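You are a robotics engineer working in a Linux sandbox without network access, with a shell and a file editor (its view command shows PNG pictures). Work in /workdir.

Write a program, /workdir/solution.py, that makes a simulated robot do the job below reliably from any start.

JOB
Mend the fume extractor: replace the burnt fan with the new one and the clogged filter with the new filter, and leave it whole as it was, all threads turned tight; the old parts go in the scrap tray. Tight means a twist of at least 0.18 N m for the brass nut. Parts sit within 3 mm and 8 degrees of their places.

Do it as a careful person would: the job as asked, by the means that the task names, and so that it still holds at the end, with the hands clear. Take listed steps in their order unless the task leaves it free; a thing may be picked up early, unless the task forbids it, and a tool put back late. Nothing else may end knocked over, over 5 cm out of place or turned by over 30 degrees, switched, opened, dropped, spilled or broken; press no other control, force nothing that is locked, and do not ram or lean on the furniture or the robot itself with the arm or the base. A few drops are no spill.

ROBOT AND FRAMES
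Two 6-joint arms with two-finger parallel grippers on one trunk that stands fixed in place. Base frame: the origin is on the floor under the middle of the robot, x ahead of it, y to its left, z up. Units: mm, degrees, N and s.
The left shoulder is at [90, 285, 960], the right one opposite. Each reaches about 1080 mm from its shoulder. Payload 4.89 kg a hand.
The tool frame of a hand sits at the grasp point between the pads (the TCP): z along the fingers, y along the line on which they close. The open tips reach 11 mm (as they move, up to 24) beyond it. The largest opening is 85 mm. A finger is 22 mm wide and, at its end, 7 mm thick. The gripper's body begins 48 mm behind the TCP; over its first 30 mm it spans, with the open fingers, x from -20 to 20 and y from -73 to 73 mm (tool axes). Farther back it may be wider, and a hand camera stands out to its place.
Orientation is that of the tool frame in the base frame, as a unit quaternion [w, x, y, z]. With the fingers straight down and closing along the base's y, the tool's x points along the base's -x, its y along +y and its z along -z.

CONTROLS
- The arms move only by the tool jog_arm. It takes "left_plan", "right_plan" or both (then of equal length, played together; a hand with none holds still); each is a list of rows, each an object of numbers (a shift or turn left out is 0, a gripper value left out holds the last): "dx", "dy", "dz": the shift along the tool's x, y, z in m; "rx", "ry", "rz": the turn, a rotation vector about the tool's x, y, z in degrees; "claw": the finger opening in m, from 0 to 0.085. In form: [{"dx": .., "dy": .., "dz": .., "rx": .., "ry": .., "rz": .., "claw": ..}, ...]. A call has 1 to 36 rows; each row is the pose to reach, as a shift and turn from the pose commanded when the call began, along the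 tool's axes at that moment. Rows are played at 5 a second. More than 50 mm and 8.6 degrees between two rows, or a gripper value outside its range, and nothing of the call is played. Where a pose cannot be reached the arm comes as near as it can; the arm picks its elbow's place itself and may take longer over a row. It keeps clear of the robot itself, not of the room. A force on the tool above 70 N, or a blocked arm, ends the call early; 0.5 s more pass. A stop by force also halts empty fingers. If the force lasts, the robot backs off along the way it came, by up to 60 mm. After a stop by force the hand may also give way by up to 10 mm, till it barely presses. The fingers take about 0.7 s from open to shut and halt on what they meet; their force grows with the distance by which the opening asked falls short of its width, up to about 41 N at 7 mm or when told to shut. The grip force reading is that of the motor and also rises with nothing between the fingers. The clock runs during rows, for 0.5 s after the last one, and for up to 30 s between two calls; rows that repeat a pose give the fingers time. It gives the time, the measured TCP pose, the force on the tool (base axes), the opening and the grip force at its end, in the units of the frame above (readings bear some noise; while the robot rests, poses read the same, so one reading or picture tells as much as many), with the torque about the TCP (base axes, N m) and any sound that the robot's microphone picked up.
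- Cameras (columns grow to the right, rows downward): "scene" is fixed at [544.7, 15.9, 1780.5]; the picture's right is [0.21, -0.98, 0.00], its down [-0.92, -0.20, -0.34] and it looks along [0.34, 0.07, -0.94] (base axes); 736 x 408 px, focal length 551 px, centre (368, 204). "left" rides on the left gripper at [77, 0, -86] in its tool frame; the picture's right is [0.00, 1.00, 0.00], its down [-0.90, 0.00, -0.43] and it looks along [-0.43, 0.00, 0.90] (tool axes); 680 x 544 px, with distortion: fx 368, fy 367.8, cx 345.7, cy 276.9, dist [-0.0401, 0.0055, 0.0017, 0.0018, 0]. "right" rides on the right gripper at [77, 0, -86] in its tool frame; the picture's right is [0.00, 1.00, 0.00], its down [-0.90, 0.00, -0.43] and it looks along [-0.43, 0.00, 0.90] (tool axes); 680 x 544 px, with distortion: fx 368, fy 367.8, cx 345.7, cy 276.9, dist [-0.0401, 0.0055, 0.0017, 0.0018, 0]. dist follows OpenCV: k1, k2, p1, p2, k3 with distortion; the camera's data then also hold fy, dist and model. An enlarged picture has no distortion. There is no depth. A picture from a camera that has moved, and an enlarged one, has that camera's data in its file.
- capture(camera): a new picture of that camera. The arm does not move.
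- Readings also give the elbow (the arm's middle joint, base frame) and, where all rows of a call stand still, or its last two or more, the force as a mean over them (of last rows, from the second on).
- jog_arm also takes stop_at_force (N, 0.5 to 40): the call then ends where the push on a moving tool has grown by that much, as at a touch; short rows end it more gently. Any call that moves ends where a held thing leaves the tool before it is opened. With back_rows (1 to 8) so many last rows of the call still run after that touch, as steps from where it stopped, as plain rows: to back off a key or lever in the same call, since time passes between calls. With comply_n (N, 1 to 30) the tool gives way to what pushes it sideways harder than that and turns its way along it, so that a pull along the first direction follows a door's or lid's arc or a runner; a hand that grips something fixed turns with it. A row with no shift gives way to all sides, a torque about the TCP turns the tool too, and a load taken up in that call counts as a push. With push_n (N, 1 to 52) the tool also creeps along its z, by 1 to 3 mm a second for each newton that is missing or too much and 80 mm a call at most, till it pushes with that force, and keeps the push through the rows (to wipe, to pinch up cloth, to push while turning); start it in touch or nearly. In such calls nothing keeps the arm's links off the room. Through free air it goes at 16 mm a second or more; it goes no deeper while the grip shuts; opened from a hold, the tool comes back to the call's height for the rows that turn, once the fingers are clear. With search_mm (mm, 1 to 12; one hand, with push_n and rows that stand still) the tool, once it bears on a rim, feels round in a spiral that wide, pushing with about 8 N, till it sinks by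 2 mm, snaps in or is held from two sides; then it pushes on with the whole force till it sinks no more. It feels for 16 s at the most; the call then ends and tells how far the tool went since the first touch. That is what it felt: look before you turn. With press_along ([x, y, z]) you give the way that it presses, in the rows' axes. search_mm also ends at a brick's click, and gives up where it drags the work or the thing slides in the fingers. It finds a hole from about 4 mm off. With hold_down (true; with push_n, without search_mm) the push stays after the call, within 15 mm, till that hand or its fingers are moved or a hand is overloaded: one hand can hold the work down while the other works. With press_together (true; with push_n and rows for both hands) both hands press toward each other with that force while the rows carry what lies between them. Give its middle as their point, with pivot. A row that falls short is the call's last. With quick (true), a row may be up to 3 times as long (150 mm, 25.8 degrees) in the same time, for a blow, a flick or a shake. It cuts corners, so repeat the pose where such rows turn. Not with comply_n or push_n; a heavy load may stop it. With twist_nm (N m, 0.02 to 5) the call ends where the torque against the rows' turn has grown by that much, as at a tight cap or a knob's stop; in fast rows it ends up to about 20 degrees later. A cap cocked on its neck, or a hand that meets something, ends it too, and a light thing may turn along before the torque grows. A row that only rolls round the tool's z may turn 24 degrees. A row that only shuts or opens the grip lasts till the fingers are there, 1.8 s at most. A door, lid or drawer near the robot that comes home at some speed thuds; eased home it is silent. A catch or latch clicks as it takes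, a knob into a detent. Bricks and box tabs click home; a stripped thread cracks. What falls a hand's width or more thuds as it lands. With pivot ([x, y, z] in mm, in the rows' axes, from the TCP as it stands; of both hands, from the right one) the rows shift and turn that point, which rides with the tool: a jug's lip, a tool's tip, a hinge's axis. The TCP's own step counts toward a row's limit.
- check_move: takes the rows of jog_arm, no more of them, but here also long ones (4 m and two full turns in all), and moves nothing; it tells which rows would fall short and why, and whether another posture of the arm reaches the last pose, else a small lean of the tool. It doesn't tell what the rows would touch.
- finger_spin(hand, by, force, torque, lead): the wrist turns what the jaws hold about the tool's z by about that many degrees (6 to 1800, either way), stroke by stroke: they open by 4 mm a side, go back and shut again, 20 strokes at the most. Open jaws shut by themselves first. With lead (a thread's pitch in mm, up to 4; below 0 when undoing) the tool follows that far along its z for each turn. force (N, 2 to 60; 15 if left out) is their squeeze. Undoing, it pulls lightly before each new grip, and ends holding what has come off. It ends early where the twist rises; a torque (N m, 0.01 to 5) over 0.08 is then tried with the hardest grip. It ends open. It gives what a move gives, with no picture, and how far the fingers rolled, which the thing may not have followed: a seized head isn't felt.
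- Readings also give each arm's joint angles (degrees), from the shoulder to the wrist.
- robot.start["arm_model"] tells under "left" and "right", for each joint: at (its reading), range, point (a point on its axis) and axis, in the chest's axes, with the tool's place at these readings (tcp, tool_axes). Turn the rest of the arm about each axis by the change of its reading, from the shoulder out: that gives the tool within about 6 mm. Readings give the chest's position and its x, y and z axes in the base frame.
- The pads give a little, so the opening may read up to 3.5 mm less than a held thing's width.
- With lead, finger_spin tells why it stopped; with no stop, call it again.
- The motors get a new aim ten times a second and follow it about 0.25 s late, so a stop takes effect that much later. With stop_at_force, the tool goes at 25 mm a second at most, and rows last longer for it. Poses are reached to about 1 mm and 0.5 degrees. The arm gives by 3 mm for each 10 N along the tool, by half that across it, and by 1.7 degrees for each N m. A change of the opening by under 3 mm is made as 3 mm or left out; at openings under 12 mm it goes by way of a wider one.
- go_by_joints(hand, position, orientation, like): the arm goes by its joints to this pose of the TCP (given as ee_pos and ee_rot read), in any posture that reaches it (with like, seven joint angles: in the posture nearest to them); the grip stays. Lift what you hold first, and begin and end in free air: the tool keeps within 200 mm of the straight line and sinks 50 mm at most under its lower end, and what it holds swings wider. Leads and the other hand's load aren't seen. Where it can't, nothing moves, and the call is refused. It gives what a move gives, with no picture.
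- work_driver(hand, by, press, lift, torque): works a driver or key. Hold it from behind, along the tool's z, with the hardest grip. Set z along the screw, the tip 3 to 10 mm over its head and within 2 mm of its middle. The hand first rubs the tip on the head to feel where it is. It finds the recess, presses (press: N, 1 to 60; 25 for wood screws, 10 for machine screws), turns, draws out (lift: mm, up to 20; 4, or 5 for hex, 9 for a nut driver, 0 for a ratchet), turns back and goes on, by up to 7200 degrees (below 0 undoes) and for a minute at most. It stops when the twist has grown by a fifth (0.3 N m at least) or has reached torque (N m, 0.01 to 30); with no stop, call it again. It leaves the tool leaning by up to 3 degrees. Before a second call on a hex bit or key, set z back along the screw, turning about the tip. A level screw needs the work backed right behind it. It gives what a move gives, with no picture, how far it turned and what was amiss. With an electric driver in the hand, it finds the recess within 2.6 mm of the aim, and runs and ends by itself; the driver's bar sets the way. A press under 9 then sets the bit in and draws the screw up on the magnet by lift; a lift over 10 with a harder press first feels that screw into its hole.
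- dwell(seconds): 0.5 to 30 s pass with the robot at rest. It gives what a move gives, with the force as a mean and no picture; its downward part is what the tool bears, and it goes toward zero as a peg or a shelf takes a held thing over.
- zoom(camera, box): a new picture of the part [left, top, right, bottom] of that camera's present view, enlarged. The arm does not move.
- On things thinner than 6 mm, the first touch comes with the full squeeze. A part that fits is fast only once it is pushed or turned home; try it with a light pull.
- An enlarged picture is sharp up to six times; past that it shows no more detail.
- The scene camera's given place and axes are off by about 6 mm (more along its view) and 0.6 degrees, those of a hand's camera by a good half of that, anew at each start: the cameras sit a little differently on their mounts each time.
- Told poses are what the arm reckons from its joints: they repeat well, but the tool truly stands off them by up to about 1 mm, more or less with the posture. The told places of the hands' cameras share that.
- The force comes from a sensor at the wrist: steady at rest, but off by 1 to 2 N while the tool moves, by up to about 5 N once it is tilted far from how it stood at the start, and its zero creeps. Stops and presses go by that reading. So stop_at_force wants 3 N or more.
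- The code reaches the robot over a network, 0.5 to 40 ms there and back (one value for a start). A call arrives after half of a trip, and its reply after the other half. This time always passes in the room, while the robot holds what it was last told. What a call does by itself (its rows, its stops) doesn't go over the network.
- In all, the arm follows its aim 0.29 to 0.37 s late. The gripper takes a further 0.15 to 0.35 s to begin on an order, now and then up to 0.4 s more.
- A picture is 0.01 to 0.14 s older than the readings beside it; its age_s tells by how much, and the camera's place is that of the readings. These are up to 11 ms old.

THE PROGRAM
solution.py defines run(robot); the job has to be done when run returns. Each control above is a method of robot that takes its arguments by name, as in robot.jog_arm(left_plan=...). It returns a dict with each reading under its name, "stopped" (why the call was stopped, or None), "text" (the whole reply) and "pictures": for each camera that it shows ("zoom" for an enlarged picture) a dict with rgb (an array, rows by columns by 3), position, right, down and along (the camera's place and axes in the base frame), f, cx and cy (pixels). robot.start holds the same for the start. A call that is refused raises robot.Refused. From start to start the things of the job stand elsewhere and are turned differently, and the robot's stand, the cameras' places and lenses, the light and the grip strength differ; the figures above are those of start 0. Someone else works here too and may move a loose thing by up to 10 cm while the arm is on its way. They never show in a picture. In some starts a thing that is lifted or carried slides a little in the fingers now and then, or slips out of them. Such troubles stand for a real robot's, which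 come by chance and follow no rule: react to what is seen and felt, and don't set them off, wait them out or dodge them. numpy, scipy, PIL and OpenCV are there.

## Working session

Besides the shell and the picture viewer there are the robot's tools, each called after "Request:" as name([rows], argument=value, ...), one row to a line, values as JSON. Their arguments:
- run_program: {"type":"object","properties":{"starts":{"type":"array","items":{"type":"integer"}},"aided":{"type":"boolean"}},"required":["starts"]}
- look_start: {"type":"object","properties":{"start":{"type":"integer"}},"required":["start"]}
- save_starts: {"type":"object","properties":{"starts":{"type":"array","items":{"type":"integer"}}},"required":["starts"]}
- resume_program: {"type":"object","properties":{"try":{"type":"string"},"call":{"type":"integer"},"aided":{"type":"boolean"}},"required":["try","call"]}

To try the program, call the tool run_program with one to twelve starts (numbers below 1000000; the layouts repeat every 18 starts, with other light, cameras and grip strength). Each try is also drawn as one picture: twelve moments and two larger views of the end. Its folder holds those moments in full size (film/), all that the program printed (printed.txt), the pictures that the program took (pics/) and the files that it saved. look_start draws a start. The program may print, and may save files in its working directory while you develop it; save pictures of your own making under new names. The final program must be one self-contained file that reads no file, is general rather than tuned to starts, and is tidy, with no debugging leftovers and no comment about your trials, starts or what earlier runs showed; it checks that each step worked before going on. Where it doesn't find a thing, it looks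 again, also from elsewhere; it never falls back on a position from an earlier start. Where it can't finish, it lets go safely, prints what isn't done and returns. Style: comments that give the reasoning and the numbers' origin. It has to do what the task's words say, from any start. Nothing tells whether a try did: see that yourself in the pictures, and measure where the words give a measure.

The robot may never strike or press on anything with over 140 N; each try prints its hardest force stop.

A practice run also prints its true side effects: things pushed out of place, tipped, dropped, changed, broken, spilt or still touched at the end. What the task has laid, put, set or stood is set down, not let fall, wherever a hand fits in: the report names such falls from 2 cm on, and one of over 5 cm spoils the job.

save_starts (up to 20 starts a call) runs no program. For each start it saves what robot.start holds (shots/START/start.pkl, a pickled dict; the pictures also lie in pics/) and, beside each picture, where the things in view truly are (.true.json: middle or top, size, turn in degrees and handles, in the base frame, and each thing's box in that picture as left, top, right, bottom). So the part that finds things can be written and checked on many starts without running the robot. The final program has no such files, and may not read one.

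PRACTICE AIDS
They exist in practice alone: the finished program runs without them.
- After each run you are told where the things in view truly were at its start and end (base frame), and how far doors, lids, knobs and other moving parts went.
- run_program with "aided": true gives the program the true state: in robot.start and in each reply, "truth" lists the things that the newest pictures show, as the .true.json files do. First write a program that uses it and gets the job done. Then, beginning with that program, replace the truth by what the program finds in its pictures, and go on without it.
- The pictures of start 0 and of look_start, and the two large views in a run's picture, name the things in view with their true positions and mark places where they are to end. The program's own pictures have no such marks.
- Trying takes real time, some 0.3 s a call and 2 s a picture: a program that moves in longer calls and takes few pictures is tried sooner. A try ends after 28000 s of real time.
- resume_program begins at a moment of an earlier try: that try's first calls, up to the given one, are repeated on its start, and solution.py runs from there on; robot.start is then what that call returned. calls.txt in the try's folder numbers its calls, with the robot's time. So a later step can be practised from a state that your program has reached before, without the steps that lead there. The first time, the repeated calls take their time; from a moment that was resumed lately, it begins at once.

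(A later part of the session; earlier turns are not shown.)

View /workdir/view/b.png

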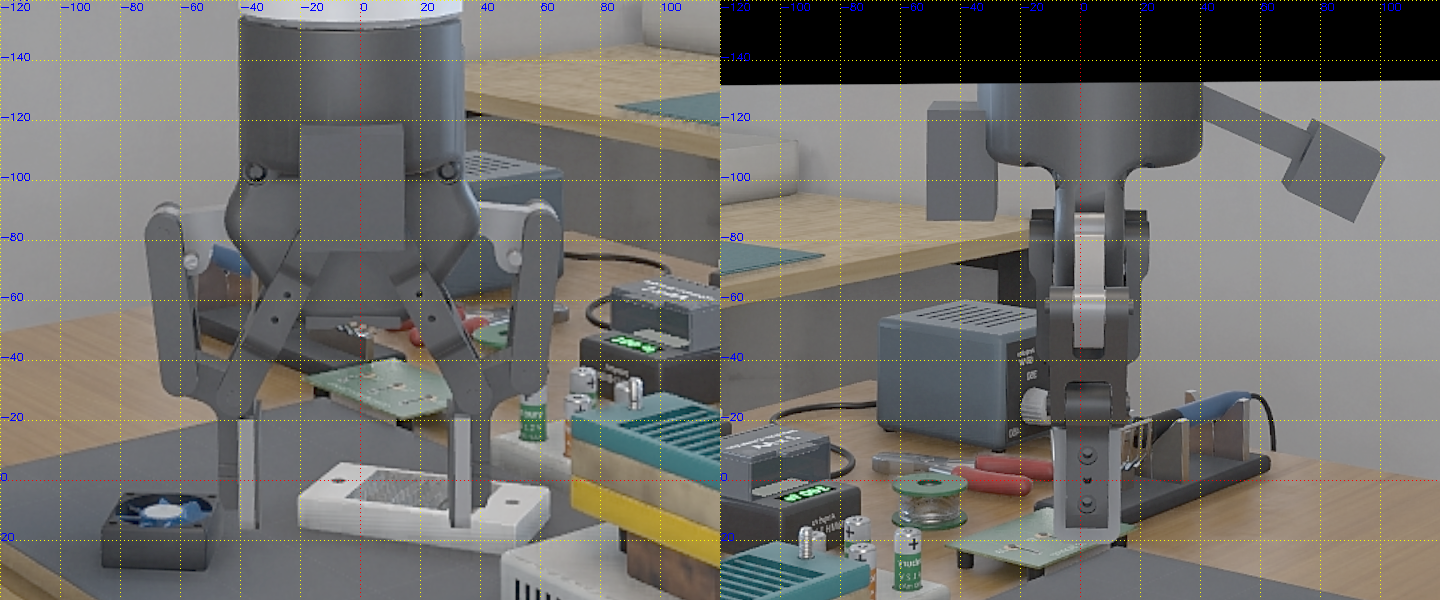

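```bash
cd /workdir
mkdir -p src; cat > src/10_frames.py <<'EOF'
# ----------------------------------------------------------------------------
# Frames. A pose is a 4 x 4 matrix, in mm.
# ----------------------------------------------------------------------------

X, Y, Z = np.eye(3)
inv = np.linalg.inv
norm = np.linalg.norm


def unit(v):
    return v / (norm(v, axis=-1, keepdims=True) + 1e-12)


def pose(position=(0, 0, 0), turn=(0, 0, 0)):
    """A pose from a position and a rotation vector in degrees."""
    T = np.eye(4)
    T[:3, :3] = Rotation.from_rotvec(turn, degrees=True).as_matrix()
    T[:3, 3] = position
    return T


def apply(T, points):
    return np.asarray(points, float) @ T[:3, :3].T + T[:3, 3]


def shifted(T, by):
    return pose(by) @ T


def at_height(T, z):
    return shifted(T, (z - T[2, 3]) * Z)


def turn_of(T):
    return Rotation.from_matrix(T[:3, :3]).as_rotvec(degrees=True)


def yaw_of(T):
    return np.degrees(np.arctan2(T[1, 0], T[0, 0]))


def angle(a, b):
    return np.degrees(np.arccos(np.clip(unit(a) @ unit(b), -1, 1)))


def tilt_of(T):
    return angle(T[:3, 2], Z)


def swing(a, b):
    """The shortest rotation vector that takes direction a to b."""
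    return unit(np.cross(a, b)) * angle(a, b)


def levelled(T):
    return pose(T[:3, 3], yaw_of(T) * Z)


def distance(A, B):
    return norm(A[:3, 3] - B[:3, 3])


def wrap(degrees, period=360):
    return (degrees + period / 2) % period - period / 2


def pointing_down(position, yaw=0, lean=0):
    """Tool pose with the fingers down. At yaw 0 they close along y and the camera
    is on the robot's side; lean tips the hand away from its camera's side."""
    return pose(position, yaw * Z) @ pose(turn=180 * Y) @ pose(turn=lean * Y)


def box_points(low, high, step):
    """Points over the surface of a box."""
    axes = [np.linspace(a, b, int(np.ceil((b - a) / step)) + 1) for a, b in zip(low, high)]
    grid = np.stack(np.meshgrid(*axes), -1).reshape(-1, 3)
    return grid[(np.isclose(grid, low) | np.isclose(grid, high)).any(1)]


def box_distance(points, low, high):
    """Distance of points from a box, negative inside it."""
    beyond = np.maximum(np.subtract(low, points), np.subtract(points, high))
    return norm(np.maximum(beyond, 0), axis=-1) + np.minimum(beyond.max(-1), 0)


EOF
cat > /tmp/rect.py <<'EOF'
import pickle,glob,numpy as np,cv2,sys
from PIL import Image
from scipy.spatial.transform import Rotation
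exec(open('src/10_frames.py').read())
for run in ('005','006'):
  for f in sorted(glob.glob(f'runs/{run}_start1/snap*.pkl'))[::4]:
    d=pickle.load(open(f,'rb')); pic=d['pic']
    if d['pose'] is None: continue
    p,R=d['pose']; A=np.array([pic['right'],pic['down'],pic['along']]).T
    print(d['hand'],np.round(R.T@(pic['position']-p),2),np.round(Rotation.from_matrix(R.T@A).as_rotvec(degrees=True),2),pic['f'],pic['age_s'])
EOF
python3 /tmp/rect.py
```

```text
right [ 77.33  -0.82 -86.26] [-19.98 -19.93  88.36] 368.0 0.031
right [ 77.63  -0.72 -86.46] [-19.97 -19.94  88.34] 368.0 0.037
right [ 77.72   0.83 -86.49] [-19.92 -19.93  88.35] 368.0 0.016
right [ 77.5    0.88 -86.3 ] [-20.06 -19.96  88.43] 368.0 0.041
right [ 77.6    0.78 -86.2 ] [-20.07 -19.92  88.43] 368.0 0.016
right [ 77.9    1.02 -86.3 ] [-19.97 -20.03  88.42] 909.2 0.017
right [ 77.6   0.6 -86.4] [-20.02 -20.02  88.27] 368.0 0.016
right [ 77.35  -0.73 -86.31] [-19.95 -19.93  88.3 ] 368.0 0.035
left [ 77.03   0.29 -86.6 ] [-20.06 -19.98  88.24] 368.0 0.033
left [ 77.12   0.5  -86.89] [-19.89 -20.01  88.37] 368.0 0.037
```

```bash
cd /workdir
cat > src/20_shapes.py <<'EOF'
# ----------------------------------------------------------------------------
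# The things of the job, as lists of edges. Outer sizes are those of the parts;
# holes, windows and roundings were measured in enlarged pictures.
# ----------------------------------------------------------------------------

class Shape:
    """Points along a thing's edges, in a frame at its middle with x along its length.

    Each has the edge's direction and the normals of the two faces that meet there.
    A mark (hole, window, label) lies in one face and shows when that face does; an
    outer edge shows as the outline, when just one of its faces does."""

    def __init__(self, size, colour, turns):
        self.size, self.half = np.array(size, float), np.array(size) / 2
        self.colour = colour
        self.turns = turns      # turns about z that leave it looking the same; 0: round
        self.reach = norm(self.half)
        self.points, self.along, self.face_a, self.face_b, self.skin, self.skin_face = np.zeros((6, 0, 3))
        self.rounding = np.zeros(0)

    def add(self, points, along, face_a, face_b=None, rounding=0.0):
        new = points, along, face_a, face_a if face_b is None else face_b
        for name, value in zip(("points", "along", "face_a", "face_b"), new):
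            setattr(self, name, np.vstack([getattr(self, name), np.broadcast_to(value, points.shape)]))
        self.rounding = np.append(self.rounding, np.full(len(points), rounding))

    def line(self, a, b, *faces, step=3.0, rounding=0.0):
        count = max(2, int(norm(b - a) / step))
        share = (np.arange(count)[:, None] + 0.5) / count
        self.add(a + share * (b - a), unit(b - a), *faces, rounding=rounding)

    def circle(self, centre, diameter, face, count=16, outer=False, rounding=0.0):
        turn = 2 * np.pi * (np.arange(count)[:, None] + 0.5) / count
        out = np.cos(turn) * X + np.sin(turn) * Y
        self.add(centre + out * (diameter / 2 - rounding), np.cross(Z, out), face,
                 out if outer else None, rounding)

    def window(self, z, length, width, face):
        for side in (-1, 1):
            for across, run in ((X * length, Y * (width - 2)), (Y * width, X * (length - 2))):
                middle = side * across / 2 + z * Z
                self.line(middle - run / 2, middle + run / 2, face)

    def box(self, rounding, step=3.0):
        """The twelve rounded edges of the thing's bounding box."""
        inner = self.half - rounding
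        for run, a, b in ((X, Y, Z), (Y, Z, X), (Z, X, Y)):
            for sa, sb in itertools.product((-1, 1), repeat=2):
                middle, end = (sa * a + sb * b) * inner, run * (inner - rounding)
                self.line(middle - end, middle + end, sa * a, sb * b, step=step, rounding=rounding)

    def paint(self, points, face):
        """Spots where the thing's own colour shows."""
        points = np.array(points, float)
        self.skin = np.vstack([self.skin, points])
        self.skin_face = np.vstack([self.skin_face, np.broadcast_to(face, points.shape)])

    def paint_sides(self):
        for side in (-1, 1):
            for face, run in ((X, Y), (Y, X)):
                self.paint([(side * face + s * run) * self.half for s in (-0.6, 0, 0.6)], side * face)

    def paint_ring(self, z, radius, face):
        turn = np.radians(np.arange(0, 360, 30) + 10)[:, None]
        self.paint(radius * (np.cos(turn) * X + np.sin(turn) * Y) + z * Z, face)

    def seen_from(self, eye):
        """Which edge points show from eye (own frame; or many eyes, n x 1 x 3)."""
        to_eye = unit(eye - self.points)
        a, b = (to_eye * self.face_a).sum(-1), (to_eye * self.face_b).sum(-1)
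        mark = (self.face_a == self.face_b).all(-1)
        return np.where(mark, a > 0.25, a * b < 0)

    def outline_points(self, eye):
        """The edge points, moved round their roundings to where the sight grazes them."""
        out = unit(np.cross(self.along, eye - self.points))
        out *= np.sign((out * (self.face_a + self.face_b)).sum(-1, keepdims=True))
        return self.points + out * self.rounding[:, None]


STUD_SPAN = 45.0        # from the extractor's middle to each stud


def plate_shape(thickness, colour, window=None, bore=None):
    """Duct, filters and grille: 112 x 56 mm with two holes, alike from both sides."""
    shape = Shape((112, 56, thickness), colour, 2)
    shape.box(G['plate_r'], step=4)
    shape.paint_sides()
    for side in (-1, 1):
        z = side * thickness / 2
        for end in (-1, 1):
            shape.circle(end * STUD_SPAN * X + z * Z, G['plate_hole'], side * Z)
            shape.paint([(end * x, y, z) for x in (38, 51) for y in (-21, -9, 9, 21)], side * Z)
        if window:
            shape.window(z, *window, side * Z)
        else:
            shape.circle(z * Z, bore, side * Z, count=48)
    return shape


def fan_shape(colour, label):
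    """50 x 50 x 20 mm with four corner holes, open on top and shut below."""
    shape = Shape((50, 50, 20), colour, 4)
    shape.box(G['fan_r'])
    for side, x, y in itertools.product((-1, 1), repeat=3):
        shape.circle(np.array([G['fan_hx'] * x, G['fan_hx'] * y, 10 * side]), G['fan_hole'], side * Z, count=12)
    shape.circle(10 * Z, G['fan_bore'], Z, count=40)
    if label:
        shape.circle(G['label_z'] * Z, G['label'], Z, count=24)
    shape.paint_ring(6, 15, Z)
    return shape


def nut_shape():
    """A knurled head, 26 mm across and 9 mm high, on a hub of 6 mm."""
    shape = Shape((26, 26, 15), "yellow", 0)
    shape.circle(7.5 * Z, G['nut_hole'], Z, count=24)
    shape.circle(-7.5 * Z, G['nut_hole'], -Z, count=24)
    shape.circle(-7.5 * Z, G['hub'], -Z, count=24)
    shape.circle((7.5 - G['nut_r']) * Z, G['nut_d'], Z, count=48, outer=True, rounding=G['nut_r'])
    shape.circle((G['nut_z'] + G['nut_r']) * Z, G['nut_d'], -Z, count=48, outer=True, rounding=G['nut_r'])
    shape.paint_ring(7.5, 8, Z)
    shape.paint_ring(-1.5, 10, -Z)
    return shape


def case_shape():
    """160 x 96 x 36 mm, with the black port that the fan covers."""
    shape = Shape((160, 96, 36), "white", 2)
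    shape.box(G['case_r'], step=4)
    shape.paint([(x, y, 18) for x in (-70, 70) for y in (-38, -19, 0, 19, 38)], Z)
    shape.paint([(x, y, 18) for x in (-45, -15, 15, 45) for y in (-40, 40)], Z)
    return shape


EOF
cat > src/30_sight.py <<'EOF'
# ----------------------------------------------------------------------------
# Seeing: a shape's edges are laid over pictures and moved till they match.
# ----------------------------------------------------------------------------

def pick_pixels(image, uv):
    """Bilinear samples of an image at pixel places of any array shape."""
    flat = np.nan_to_num(uv.reshape(-1, 2)).astype(np.float32)
    padded = np.pad(flat, ((0, -len(flat) % 1024), (0, 0))).reshape(-1, 1024, 2)
    values = cv2.remap(image, padded, None, cv2.INTER_LINEAR, borderMode=cv2.BORDER_REPLICATE)
    return values.reshape((-1,) + image.shape[2:])[:len(flat)].reshape(uv.shape[:-1] + image.shape[2:])


def camera_pose(picture):
    T = np.eye(4)
    axes = np.array([picture[k] for k in ("right", "down", "along")]).T
    T[:3, :3], T[:3, 3] = Rotation.from_matrix(axes).as_matrix(), picture["position"]
    return T


class View:
    """One picture. Its camera stands at carrier @ mount; hidden marks what fingers cover."""

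    def __init__(self, picture, carrier, mount):
        self.carrier, self.mount = carrier, mount
        self.image = picture["rgb"].astype(np.float32)
        self.focal = np.array([picture["f"], picture.get("fy", picture["f"])])
        self.centre = np.array([picture["cx"], picture["cy"]])
        self.lens = np.array(picture.get("dist", np.zeros(5)), float)
        self.size = np.array(self.image.shape[1::-1])
        self.hidden = np.zeros(self.image.shape[:2], np.float32)
        self.cache = {}

    @property
    def T(self):
        return self.carrier @ self.mount

    def pixels(self, local):
        """Pixel places of points in the camera's frame (OpenCV's lens model)."""
        xy = np.clip(local[..., :2] / np.maximum(local[..., 2:], 1.0), -1.6, 1.6)
        x, y, r2 = xy[..., 0], xy[..., 1], (xy ** 2).sum(-1)
        k1, k2, p1, p2, k3 = self.lens
        radial = 1 + r2 * (k1 + r2 * (k2 + r2 * k3))
        bent = np.stack([x * radial + 2 * p1 * x * y + p2 * (r2 + 2 * x * x),
                         y * radial + 2 * p2 * x * y + p1 * (r2 + 2 * y * y)], -1)
        return bent * self.focal + self.centre

    def project(self, points):
        return self.pixels(apply(inv(self.T), points))

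    def shows(self, uv):
        inside = ((uv > 3) & (uv < self.size - 4)).all(-1)
        return inside & (pick_pixels(self.hidden, uv) < 0.5)

    def scale_at(self, point):
        """Pixels to the mm at a point."""
        return self.focal[0] / max(apply(inv(self.T), point)[2], 30.0)

    def covering(self, solids):
        """This view with convex solids (each a list of corners) marked as hiding."""
        view = copy.copy(self)
        view.hidden = self.hidden.copy()
        for corners in solids:
            hull = cv2.convexHull(np.round(self.project(corners)).astype(np.int32))
            cv2.fillConvexPoly(view.hidden, hull, 1.0)
        return view

    def smooth(self):
        if "smooth" not in self.cache:
            self.cache["smooth"] = cv2.GaussianBlur(self.image, (0, 0), 0.8)
        return self.cache["smooth"]

    def edge_field(self, spread):
        """Thin edges as doubled-angle direction vectors, smeared over spread pixels.

        A point on an edge reads about 1 along the edge's normal and -1 across it,
        so clutter of all directions cancels."""
        spread = round(max(spread, 0.8), 1)
        if "edges" not in self.cache:
            image = cv2.GaussianBlur(self.image, (0, 0), 1.1)
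            light = image.mean(-1, keepdims=True) + DARK
            gx, gy = (cv2.Sobel(image, cv2.CV_32F, *d, scale=1 / 8) / light for d in ((1, 0), (0, 1)))
            field = np.dstack([(gx * gx - gy * gy).mean(-1), 2 * (gx * gy).mean(-1)])
            strength = np.sqrt(norm(field, axis=-1))
            thin = cv2.Canny((gx * 2000).astype(np.int16), (gy * 2000).astype(np.int16), 20, 30, L2gradient=True)
            weight = (thin > 0) * np.clip(strength / 0.035, 0, 1)
            self.cache["edges"] = (unit(field) * weight[..., None]).astype(np.float32)
        if spread not in self.cache:
            self.cache[spread] = cv2.GaussianBlur(self.cache["edges"], (0, 0), spread) * (2.5 * spread)
        return self.cache[spread]


DARK = 25.0     # added to the brightness in contrasts, so that grain in the dark counts little
Match = collections.namedtuple("Match", "view points normals targets found")


def match_edges(shape, T, view, within):
    """For each edge point in view, the best edge within so many mm along its normal."""
    eye = apply(inv(T), view.T[:3, 3])
    points = shape.outline_points(eye)
    uv = view.project(apply(T, points))
    keep = shape.seen_from(eye) & view.shows(uv)
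    points, uv = points[keep], uv[keep]
    if not keep.any():
        return Match(view, points, uv, uv, np.zeros(0, bool))
    along = unit(view.project(apply(T, points + 0.1 * shape.along[keep])) - uv)
    normals = along[:, ::-1] * (1, -1)
    span = max(2.0, within * view.scale_at(T[:3, 3]))
    steps = np.arange(-np.ceil(span) - 1, np.ceil(span) + 1.1, 0.5)
    line = uv[:, None] + steps[:, None] * normals[:, None]
    profile = np.mean([pick_pixels(view.smooth(), line + s * along[:, None]) for s in (-1, 0, 1)], 0)
    slope = norm(profile[:, 2:] - profile[:, :-2], axis=-1) / np.sqrt(3)
    contrast = (slope / (profile[:, 1:-1].mean(-1) + DARK))[:, 1:-1]
    before, here, after, offsets = slope[:, :-2], slope[:, 1:-1], slope[:, 2:], steps[2:-2]
    peak = (here >= before) & (here > after) & (contrast > 0.012)
    merit = peak * np.sqrt(np.minimum(contrast, 0.15)) * np.exp(-(offsets / span) ** 2)
    best = np.arange(len(uv)), merit.argmax(1)
    bend = np.minimum(before[best] - 2 * here[best] + after[best], -1e-6)
    offset = offsets[best[1]] + 0.25 * np.clip((before[best] - after[best]) / bend, -1, 1)
    return Match(view, points, normals, uv + offset[:, None] * normals, peak[best])


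def misses(matches, T, mount=None):
    """How far each matched edge point is off its edge in the picture, in mm."""
    off = []
    for m in matches:
        camera = m.view.T if mount is None else m.view.carrier @ mount
        uv = m.view.pixels(apply(inv(camera) @ T, m.points))
        off.append(((uv - m.targets) * m.normals).sum(-1) / m.view.scale_at(T[:3, 3]))
    return np.concatenate(off)


def robust_solve(residuals, leeway, found, tolerance):
    """Gauss-Newton with Tukey's weights; leeway is how far each unknown may stray."""
    x = np.zeros(len(leeway))
    for _ in range(3):
        r = residuals(x)
        J = np.stack([(residuals(x + 0.01 * e) - r) / 0.01 for e in np.eye(len(x))], 1)
        weight = found * np.maximum(1 - (r / tolerance) ** 2, 0) ** 2 / (tolerance / 2) ** 2
        prior = 1 / np.square(leeway)
        x -= np.linalg.solve(J.T @ (weight[:, None] * J) + np.diag(prior), J.T @ (weight * r) + prior * x)
    return x


def nudged(T, x):
    """T shifted by x[:3] and turned about its own middle by x[3:], in the base's axes."""
    return pose(T[:3, 3] + x[:3], x[3:6]) @ shifted(T, -T[:3, 3])


FREE = np.array([3, 3, 3, 4, 4, 4.0])               # leeway of a step, mm and degrees
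LEVEL = np.array([3, 3, 1e-3, 1e-3, 1e-3, 4.0])     # the same for a thing that only slides
Fit = collections.namedtuple("Fit", "T share count")


def refine(shape, T, views, leeway=FREE, within=(1.5, 0.9, 0.5, 0.4)):
    """Pull a nearly right pose onto the edges. share: how much of the shape then matches."""
    for reach in within:
        matches = [match_edges(shape, T, view, reach) for view in views]
        found = np.concatenate([m.found for m in matches])
        if found.sum() < 20:
            return Fit(T, 0.0, 0)
        pixel = max(1 / view.scale_at(T[:3, 3]) for view in views)
        T = nudged(T, robust_solve(lambda x: misses(matches, nudged(T, x)), leeway, found, max(reach, 1.2 * pixel)))
    close = found & (np.abs(misses(matches, T)) < max(0.3, 0.7 * pixel))
    return Fit(T, close.mean(), int(close.sum()))


EOF
cat > dev.py <<'EOF'
import pickle,glob,numpy as np,cv2,sys,itertools,copy,collections,time
from PIL import Image
from scipy.spatial.transform import Rotation
G=dict(plate_r=1.5,plate_hole=7.0,fan_r=1.0,fan_hx=20,fan_hole=4.6,fan_bore=47,label=18,label_z=9,nut_hole=6.4,hub=13,nut_r=1.0,nut_d=25.5,nut_z=-1.5,case_r=3)
for f in ('10_frames','20_shapes','30_sight'): exec(open(f'/workdir/src/{f}.py').read())
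def tip(w): return 11+np.sqrt(57.5**2-(37-(85-w)/2)**2)-44
def hand_solids(w):
    out=[]; t=tip(w)
    for s in (-1,1):
        for lo,hi in (((-12,w/2-1,t-39),(12,w/2+9,t+1)),((-10,w/2,t-48),(10,w/2+17,t-4)),((-20,w/2-8,-60),(20,w/2+35,t-41))):
            out.append(box_points(lo,hi,999)*(1,s,1))
    out.append(box_points((-20,-40,-70),(20,40,-47),999))
    return out
def load(f,mount=None):
    d=pickle.load(open(glob.glob(f)[0],'rb')); pic=d['pic']; p,R=d['pose']
    C=camera_pose(pic); car=C.copy(); car[:3,3]=p
    tool=np.eye(4); tool[:3,:3]=R; tool[:3,3]=p
    v=View(pic,car,inv(car)@C if mount is None else mount)
    v=v.covering([apply(tool,s) for s in hand_solids(d['w'])]); v.tool=tool
    return v
def draw(shape,T,view,tol=0.4):
    im=view.image.astype('u1').copy(); im[view.hidden>0]//=2
    m=match_edges(shape,T,view,tol); uv=view.project(apply(T,m.points)); ok=m.found&(np.abs(misses([m],T))<0.3)
    for p,o in zip(uv,ok): cv2.circle(im,(int(p[0]*16),int(p[1]*16)),20,(0,255,0) if o else (255,0,0),-1,cv2.LINE_AA,4)
    return im
def sheet(ims,cols,out='/workdir/view/a.png',width=1600):
    h=max(i.shape[0] for i in ims); w=max(i.shape[1] for i in ims)
    S=np.zeros((h*((len(ims)+cols-1)//cols),w*cols,3),'u1')
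    for k,i in enumerate(ims): S[k//cols*h:k//cols*h+i.shape[0],k%cols*w:k%cols*w+i.shape[1]]=i
    I=Image.fromarray(S)
    if I.width>width: I=I.resize((width,int(I.height*width/I.width)),Image.LANCZOS)
    I.save(out)
EOF
cat > /tmp/m1.py <<'EOF'
exec(open('/workdir/dev.py').read())
# ortho of top faces with the told camera, for first estimates
R='runs/005_start1/'; outs=[]
def ortho(v,T,z,half,s):
    U=np.arange(-half[0]*s,half[0]*s+1)/s; V=np.arange(-half[1]*s,half[1]*s+1)/s
    uu,vv=np.meshgrid(U,V); P=np.stack([uu,vv,uu*0+z],-1)
    return pick_pixels(v.image,v.project(apply(T,P)))
def edges(prof,s,half,th=4):
    g=norm(np.gradient(prof,axis=0),axis=-1); i=np.where((g[1:-1]>g[:-2])&(g[1:-1]>=g[2:])&(g[1:-1]>th))[0]+1
    return np.round(i/s-half,1)
for f,z in (('07*',858),('11*',848),('15*',832),('20*',818),('25*',798)):
    v=load(R+'snap_'+f); T=pose((817,-50,0),-90*Z)
    im=ortho(v,T,z,(62,55),10)
    print(f,'x@y=0',edges(im[545:556].mean(0),10,62,2.5)); print('   y@x=0',edges(im[:,615:626].mean(1),10,55,2.5))
v=load('runs/006_start1/snap_06*'); im=ortho(v,pose((827,155,0),122*Z),778,(62,55),10)
print('filter x',edges(im[545:556].mean(0),10,62,5)); print('   y',edges(im[:,615:626].mean(1),10,55,2.5))
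v=load('runs/006_start1/snap_01*'); im=ortho(v,pose((706,200,0),-132*Z),782,(30,30),10)
print('fan x',edges(im[295:306].mean(0),10,30,2)); print('   y',edges(im[:,295:306].mean(1),10,30,2))
EOF
python3 /tmp/m1.py
```

```text
07* x@y=0 [-57.  -48.8 -48.2 -46.6 -45.3 -34.3 -27.5 -25.5 -24.6 -19.8 -17.9 -17.6
 -17.1 -12.5 -12.2 -11.6 -10.   -9.5  -5.3  -4.5  -2.5  -1.7   2.1   3.3
   5.3   5.8   9.2  10.9  12.8  13.5  16.5  17.2  18.6  20.4  21.1  23.3
  23.8  26.2  28.2  28.6  31.   34.2  34.6  45.1  46.4  46.7  47.5  48.5
  48.9  57.   59.   59.4]
   y@x=0 [-32.3 -31.8 -30.9 -25.1 -24.5 -20.2 -19.6  26.6  27.3  31.5  32.   35.1
  36.   36.4  36.9]
11* x@y=0 [-56.7 -33.9 -32.4 -31.5 -29.8 -24.2 -23.6 -23.3 -22.2 -17.5 -17.  -11.9
 -11.4 -11.1  -5.7  -5.2   0.9   1.2   7.3  13.2  14.4  19.4  19.7  25.7
  31.7  34.3  34.7  57.1  58.   59. ]
   y@x=0 [-34.8 -34.4 -33.9 -33.  -24.5 -19.3 -18.4  26.6  28.   32.2  32.9  33.4
  37.4  38.   38.5  39. ]
15* x@y=0 [-56.6 -48.4 -44.5 -44.2 -22.1 -14.4  -2.6  14.6  17.2  17.7  18.1  19.1
  22.6  23.1  44.4  45.   45.8  46.6  47.1  47.8  48.4  48.7  49.1  52.2
  57.1  58.2  59.3]
   y@x=0 [-37.5 -37.1 -35.9 -35.3 -27.2 -25.4 -25.1 -24.5 -19.8 -19.3 -18.6 -16.8
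 -16.  -11.7 -11.2 -11.   -4.1  22.8  24.5  25.9  31.1  31.8  40.7  41.4
  41.9  42.8  43.2  43.7]
20* x@y=0 [-51.8 -27.7 -23.9 -23.6 -22.6 -20.   -8.6   9.7  12.2  12.5  13.3  24.3
  25.6  26.5  28.8  30.7  31.1  31.4  40.7  53.2  55.7  56.6]
   y@x=0 [-40.7 -40.2 -39.1 -38.7 -21.9 -21.  -20.1 -19.7 -19.2 -18.5  -7.6  -6.7
  -5.6  14.1  14.6  25.7  26.4  27.3  28.   28.9  44.5  45.   46.1  46.5
  47. ]
25* x@y=0 [-53.9 -39.3 -22.1 -21.6  23.   36. ]
   y@x=0 [-48.9 -44.9 -44.5 -19.5 -19.1  26.   26.4  51.6]
filter x [-55.3 -54.7 -48.9 -48.3 -41.5 -40.9 -33.4 -32.9 -32.3 -29.1 -23.6 -23.
 -17.1 -11.  -10.8  -5.4  -4.9  -4.6   0.6   0.9   1.4   7.   12.6  13.1
  13.4  19.1  20.   25.1  25.4  27.3  31.   32.3  32.9  33.3  33.7  34.
  41.8  42.   43.4  44.9  49.7  50.   56.   56.9  57.4  58.4]
   y [-30.3 -28.3 -27.9 -27.6 -23.5 -23.  -22.4  16.3  17.4  21.8  22.9  23.4
  26.9  27.4  27.8  28.3]
fan x [-28.  -25.6 -25.3 -24.7 -24.  -23.7 -23.5 -22.9 -22.4 -21.8 -21.6 -20.8
 -14.7 -11.4 -10.9  -9.5  -3.8   8.6   9.5   9.9  10.5  19.9  20.6  21.6
  21.9  22.5  23.1  23.4  24.1  24.5  24.8]
   y [-26.7 -25.8 -24.8 -23.8 -20.7 -19.9 -19.2 -17.3 -14.1 -13.7 -13.  -12.6
 -12.  -11.5 -11.1  -9.8  -5.9   5.6   8.3   9.8  15.7  16.6  17.7  17.9
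  18.4  23.   23.9  24.4  27.1]
```

```bash
cd /workdir && ls && cat src/10_frames.py src/20_shapes.py
```

```text
base.py
dev.py
pics
psheet.py
runs
sheet.py
shots
solution.py
src
start0
view
# ----------------------------------------------------------------------------
# Frames. A pose is a 4 x 4 matrix, in mm.
# ----------------------------------------------------------------------------

X, Y, Z = np.eye(3)
inv = np.linalg.inv
norm = np.linalg.norm


def unit(v):
    return v / (norm(v, axis=-1, keepdims=True) + 1e-12)


def pose(position=(0, 0, 0), turn=(0, 0, 0)):
    """A pose from a position and a rotation vector in degrees."""
    T = np.eye(4)
    T[:3, :3] = Rotation.from_rotvec(turn, degrees=True).as_matrix()
    T[:3, 3] = position
    return T


def apply(T, points):
    return np.asarray(points, float) @ T[:3, :3].T + T[:3, 3]


def shifted(T, by):
    return pose(by) @ T


def at_height(T, z):
    return shifted(T, (z - T[2, 3]) * Z)


def turn_of(T):
    return Rotation.from_matrix(T[:3, :3]).as_rotvec(degrees=True)


def yaw_of(T):
    return np.degrees(np.arctan2(T[1, 0], T[0, 0]))


def angle(a, b):
    return np.degrees(np.arccos(np.clip(unit(a) @ unit(b), -1, 1)))


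def tilt_of(T):
    return angle(T[:3, 2], Z)


def swing(a, b):
    """The shortest rotation vector that takes direction a to b."""
    return unit(np.cross(a, b)) * angle(a, b)


def levelled(T):
    return pose(T[:3, 3], yaw_of(T) * Z)


def distance(A, B):
    return norm(A[:3, 3] - B[:3, 3])


def wrap(degrees, period=360):
    return (degrees + period / 2) % period - period / 2


def pointing_down(position, yaw=0, lean=0):
    """Tool pose with the fingers down. At yaw 0 they close along y and the camera
    is on the robot's side; lean tips the hand away from its camera's side."""
    return pose(position, yaw * Z) @ pose(turn=180 * Y) @ pose(turn=lean * Y)


def box_points(low, high, step):
    """Points over the surface of a box."""
    axes = [np.linspace(a, b, int(np.ceil((b - a) / step)) + 1) for a, b in zip(low, high)]
    grid = np.stack(np.meshgrid(*axes), -1).reshape(-1, 3)
    return grid[(np.isclose(grid, low) | np.isclose(grid, high)).any(1)]


def box_distance(points, low, high):
    """Distance of points from a box, negative inside it."""
    beyond = np.maximum(np.subtract(low, points), np.subtract(points, high))
    return norm(np.maximum(beyond, 0), axis=-1) + np.minimum(beyond.max(-1), 0)


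# ----------------------------------------------------------------------------
# The things of the job, as lists of edges. Outer sizes are those of the parts;
# holes, windows and roundings were measured in enlarged pictures.
# ----------------------------------------------------------------------------

class Shape:
    """Points along a thing's edges, in a frame at its middle with x along its length.

    Each has the edge's direction and the normals of the two faces that meet there.
    A mark (hole, window, label) lies in one face and shows when that face does; an
    outer edge shows as the outline, when just one of its faces does."""

    def __init__(self, size, colour, turns):
        self.size, self.half = np.array(size, float), np.array(size) / 2
        self.colour = colour
        self.turns = turns      # turns about z that leave it looking the same; 0: round
        self.reach = norm(self.half)
        self.points, self.along, self.face_a, self.face_b, self.skin, self.skin_face = np.zeros((6, 0, 3))
        self.rounding = np.zeros(0)

    def add(self, points, along, face_a, face_b=None, rounding=0.0):
        new = points, along, face_a, face_a if face_b is None else face_b
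        for name, value in zip(("points", "along", "face_a", "face_b"), new):
            setattr(self, name, np.vstack([getattr(self, name), np.broadcast_to(value, points.shape)]))
        self.rounding = np.append(self.rounding, np.full(len(points), rounding))

    def line(self, a, b, *faces, step=3.0, rounding=0.0):
        count = max(2, int(norm(b - a) / step))
        share = (np.arange(count)[:, None] + 0.5) / count
        self.add(a + share * (b - a), unit(b - a), *faces, rounding=rounding)

    def circle(self, centre, diameter, face, count=16, outer=False, rounding=0.0):
        turn = 2 * np.pi * (np.arange(count)[:, None] + 0.5) / count
        out = np.cos(turn) * X + np.sin(turn) * Y
        self.add(centre + out * (diameter / 2 - rounding), np.cross(Z, out), face,
                 out if outer else None, rounding)

    def window(self, z, length, width, face):
        for side in (-1, 1):
            for across, run in ((X * length, Y * (width - 2)), (Y * width, X * (length - 2))):
                middle = side * across / 2 + z * Z
                self.line(middle - run / 2, middle + run / 2, face)

    def box(self, rounding, step=3.0):
        """The twelve rounded edges of the thing's bounding box."""
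        inner = self.half - rounding
        for run, a, b in ((X, Y, Z), (Y, Z, X), (Z, X, Y)):
            for sa, sb in itertools.product((-1, 1), repeat=2):
                middle, end = (sa * a + sb * b) * inner, run * (inner - rounding)
                self.line(middle - end, middle + end, sa * a, sb * b, step=step, rounding=rounding)

    def paint(self, points, face):
        """Spots where the thing's own colour shows."""
        points = np.array(points, float)
        self.skin = np.vstack([self.skin, points])
        self.skin_face = np.vstack([self.skin_face, np.broadcast_to(face, points.shape)])

    def paint_sides(self):
        for side in (-1, 1):
            for face, run in ((X, Y), (Y, X)):
                self.paint([(side * face + s * run) * self.half for s in (-0.6, 0, 0.6)], side * face)

    def paint_ring(self, z, radius, face):
        turn = np.radians(np.arange(0, 360, 30) + 10)[:, None]
        self.paint(radius * (np.cos(turn) * X + np.sin(turn) * Y) + z * Z, face)

    def seen_from(self, eye):
        """Which edge points show from eye (own frame; or many eyes, n x 1 x 3)."""
        to_eye = unit(eye - self.points)
        a, b = (to_eye * self.face_a).sum(-1), (to_eye * self.face_b).sum(-1)
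        mark = (self.face_a == self.face_b).all(-1)
        return np.where(mark, a > 0.25, a * b < 0)

    def outline_points(self, eye):
        """The edge points, moved round their roundings to where the sight grazes them."""
        out = unit(np.cross(self.along, eye - self.points))
        out *= np.sign((out * (self.face_a + self.face_b)).sum(-1, keepdims=True))
        return self.points + out * self.rounding[:, None]


STUD_SPAN = 45.0        # from the extractor's middle to each stud


def plate_shape(thickness, colour, window=None, bore=None):
    """Duct, filters and grille: 112 x 56 mm with two holes, alike from both sides."""
    shape = Shape((112, 56, thickness), colour, 2)
    shape.box(G['plate_r'], step=4)
    shape.paint_sides()
    for side in (-1, 1):
        z = side * thickness / 2
        for end in (-1, 1):
            shape.circle(end * STUD_SPAN * X + z * Z, G['plate_hole'], side * Z)
            shape.paint([(end * x, y, z) for x in (38, 51) for y in (-21, -9, 9, 21)], side * Z)
        if window:
            shape.window(z, *window, side * Z)
        else:
            shape.circle(z * Z, bore, side * Z, count=48)
    return shape


def fan_shape(colour, label):
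    """50 x 50 x 20 mm with four corner holes, open on top and shut below."""
    shape = Shape((50, 50, 20), colour, 4)
    shape.box(G['fan_r'])
    for side, x, y in itertools.product((-1, 1), repeat=3):
        shape.circle(np.array([G['fan_hx'] * x, G['fan_hx'] * y, 10 * side]), G['fan_hole'], side * Z, count=12)
    shape.circle(10 * Z, G['fan_bore'], Z, count=40)
    if label:
        shape.circle(G['label_z'] * Z, G['label'], Z, count=24)
    shape.paint_ring(6, 15, Z)
    return shape


def nut_shape():
    """A knurled head, 26 mm across and 9 mm high, on a hub of 6 mm."""
    shape = Shape((26, 26, 15), "yellow", 0)
    shape.circle(7.5 * Z, G['nut_hole'], Z, count=24)
    shape.circle(-7.5 * Z, G['nut_hole'], -Z, count=24)
    shape.circle(-7.5 * Z, G['hub'], -Z, count=24)
    shape.circle((7.5 - G['nut_r']) * Z, G['nut_d'], Z, count=48, outer=True, rounding=G['nut_r'])
    shape.circle((G['nut_z'] + G['nut_r']) * Z, G['nut_d'], -Z, count=48, outer=True, rounding=G['nut_r'])
    shape.paint_ring(7.5, 8, Z)
    shape.paint_ring(-1.5, 10, -Z)
    return shape


def case_shape():
    """160 x 96 x 36 mm, with the black port that the fan covers."""
    shape = Shape((160, 96, 36), "white", 2)
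    shape.box(G['case_r'], step=4)
    shape.paint([(x, y, 18) for x in (-70, 70) for y in (-38, -19, 0, 19, 38)], Z)
    shape.paint([(x, y, 18) for x in (-45, -15, 15, 45) for y in (-40, 40)], Z)
    return shape
```

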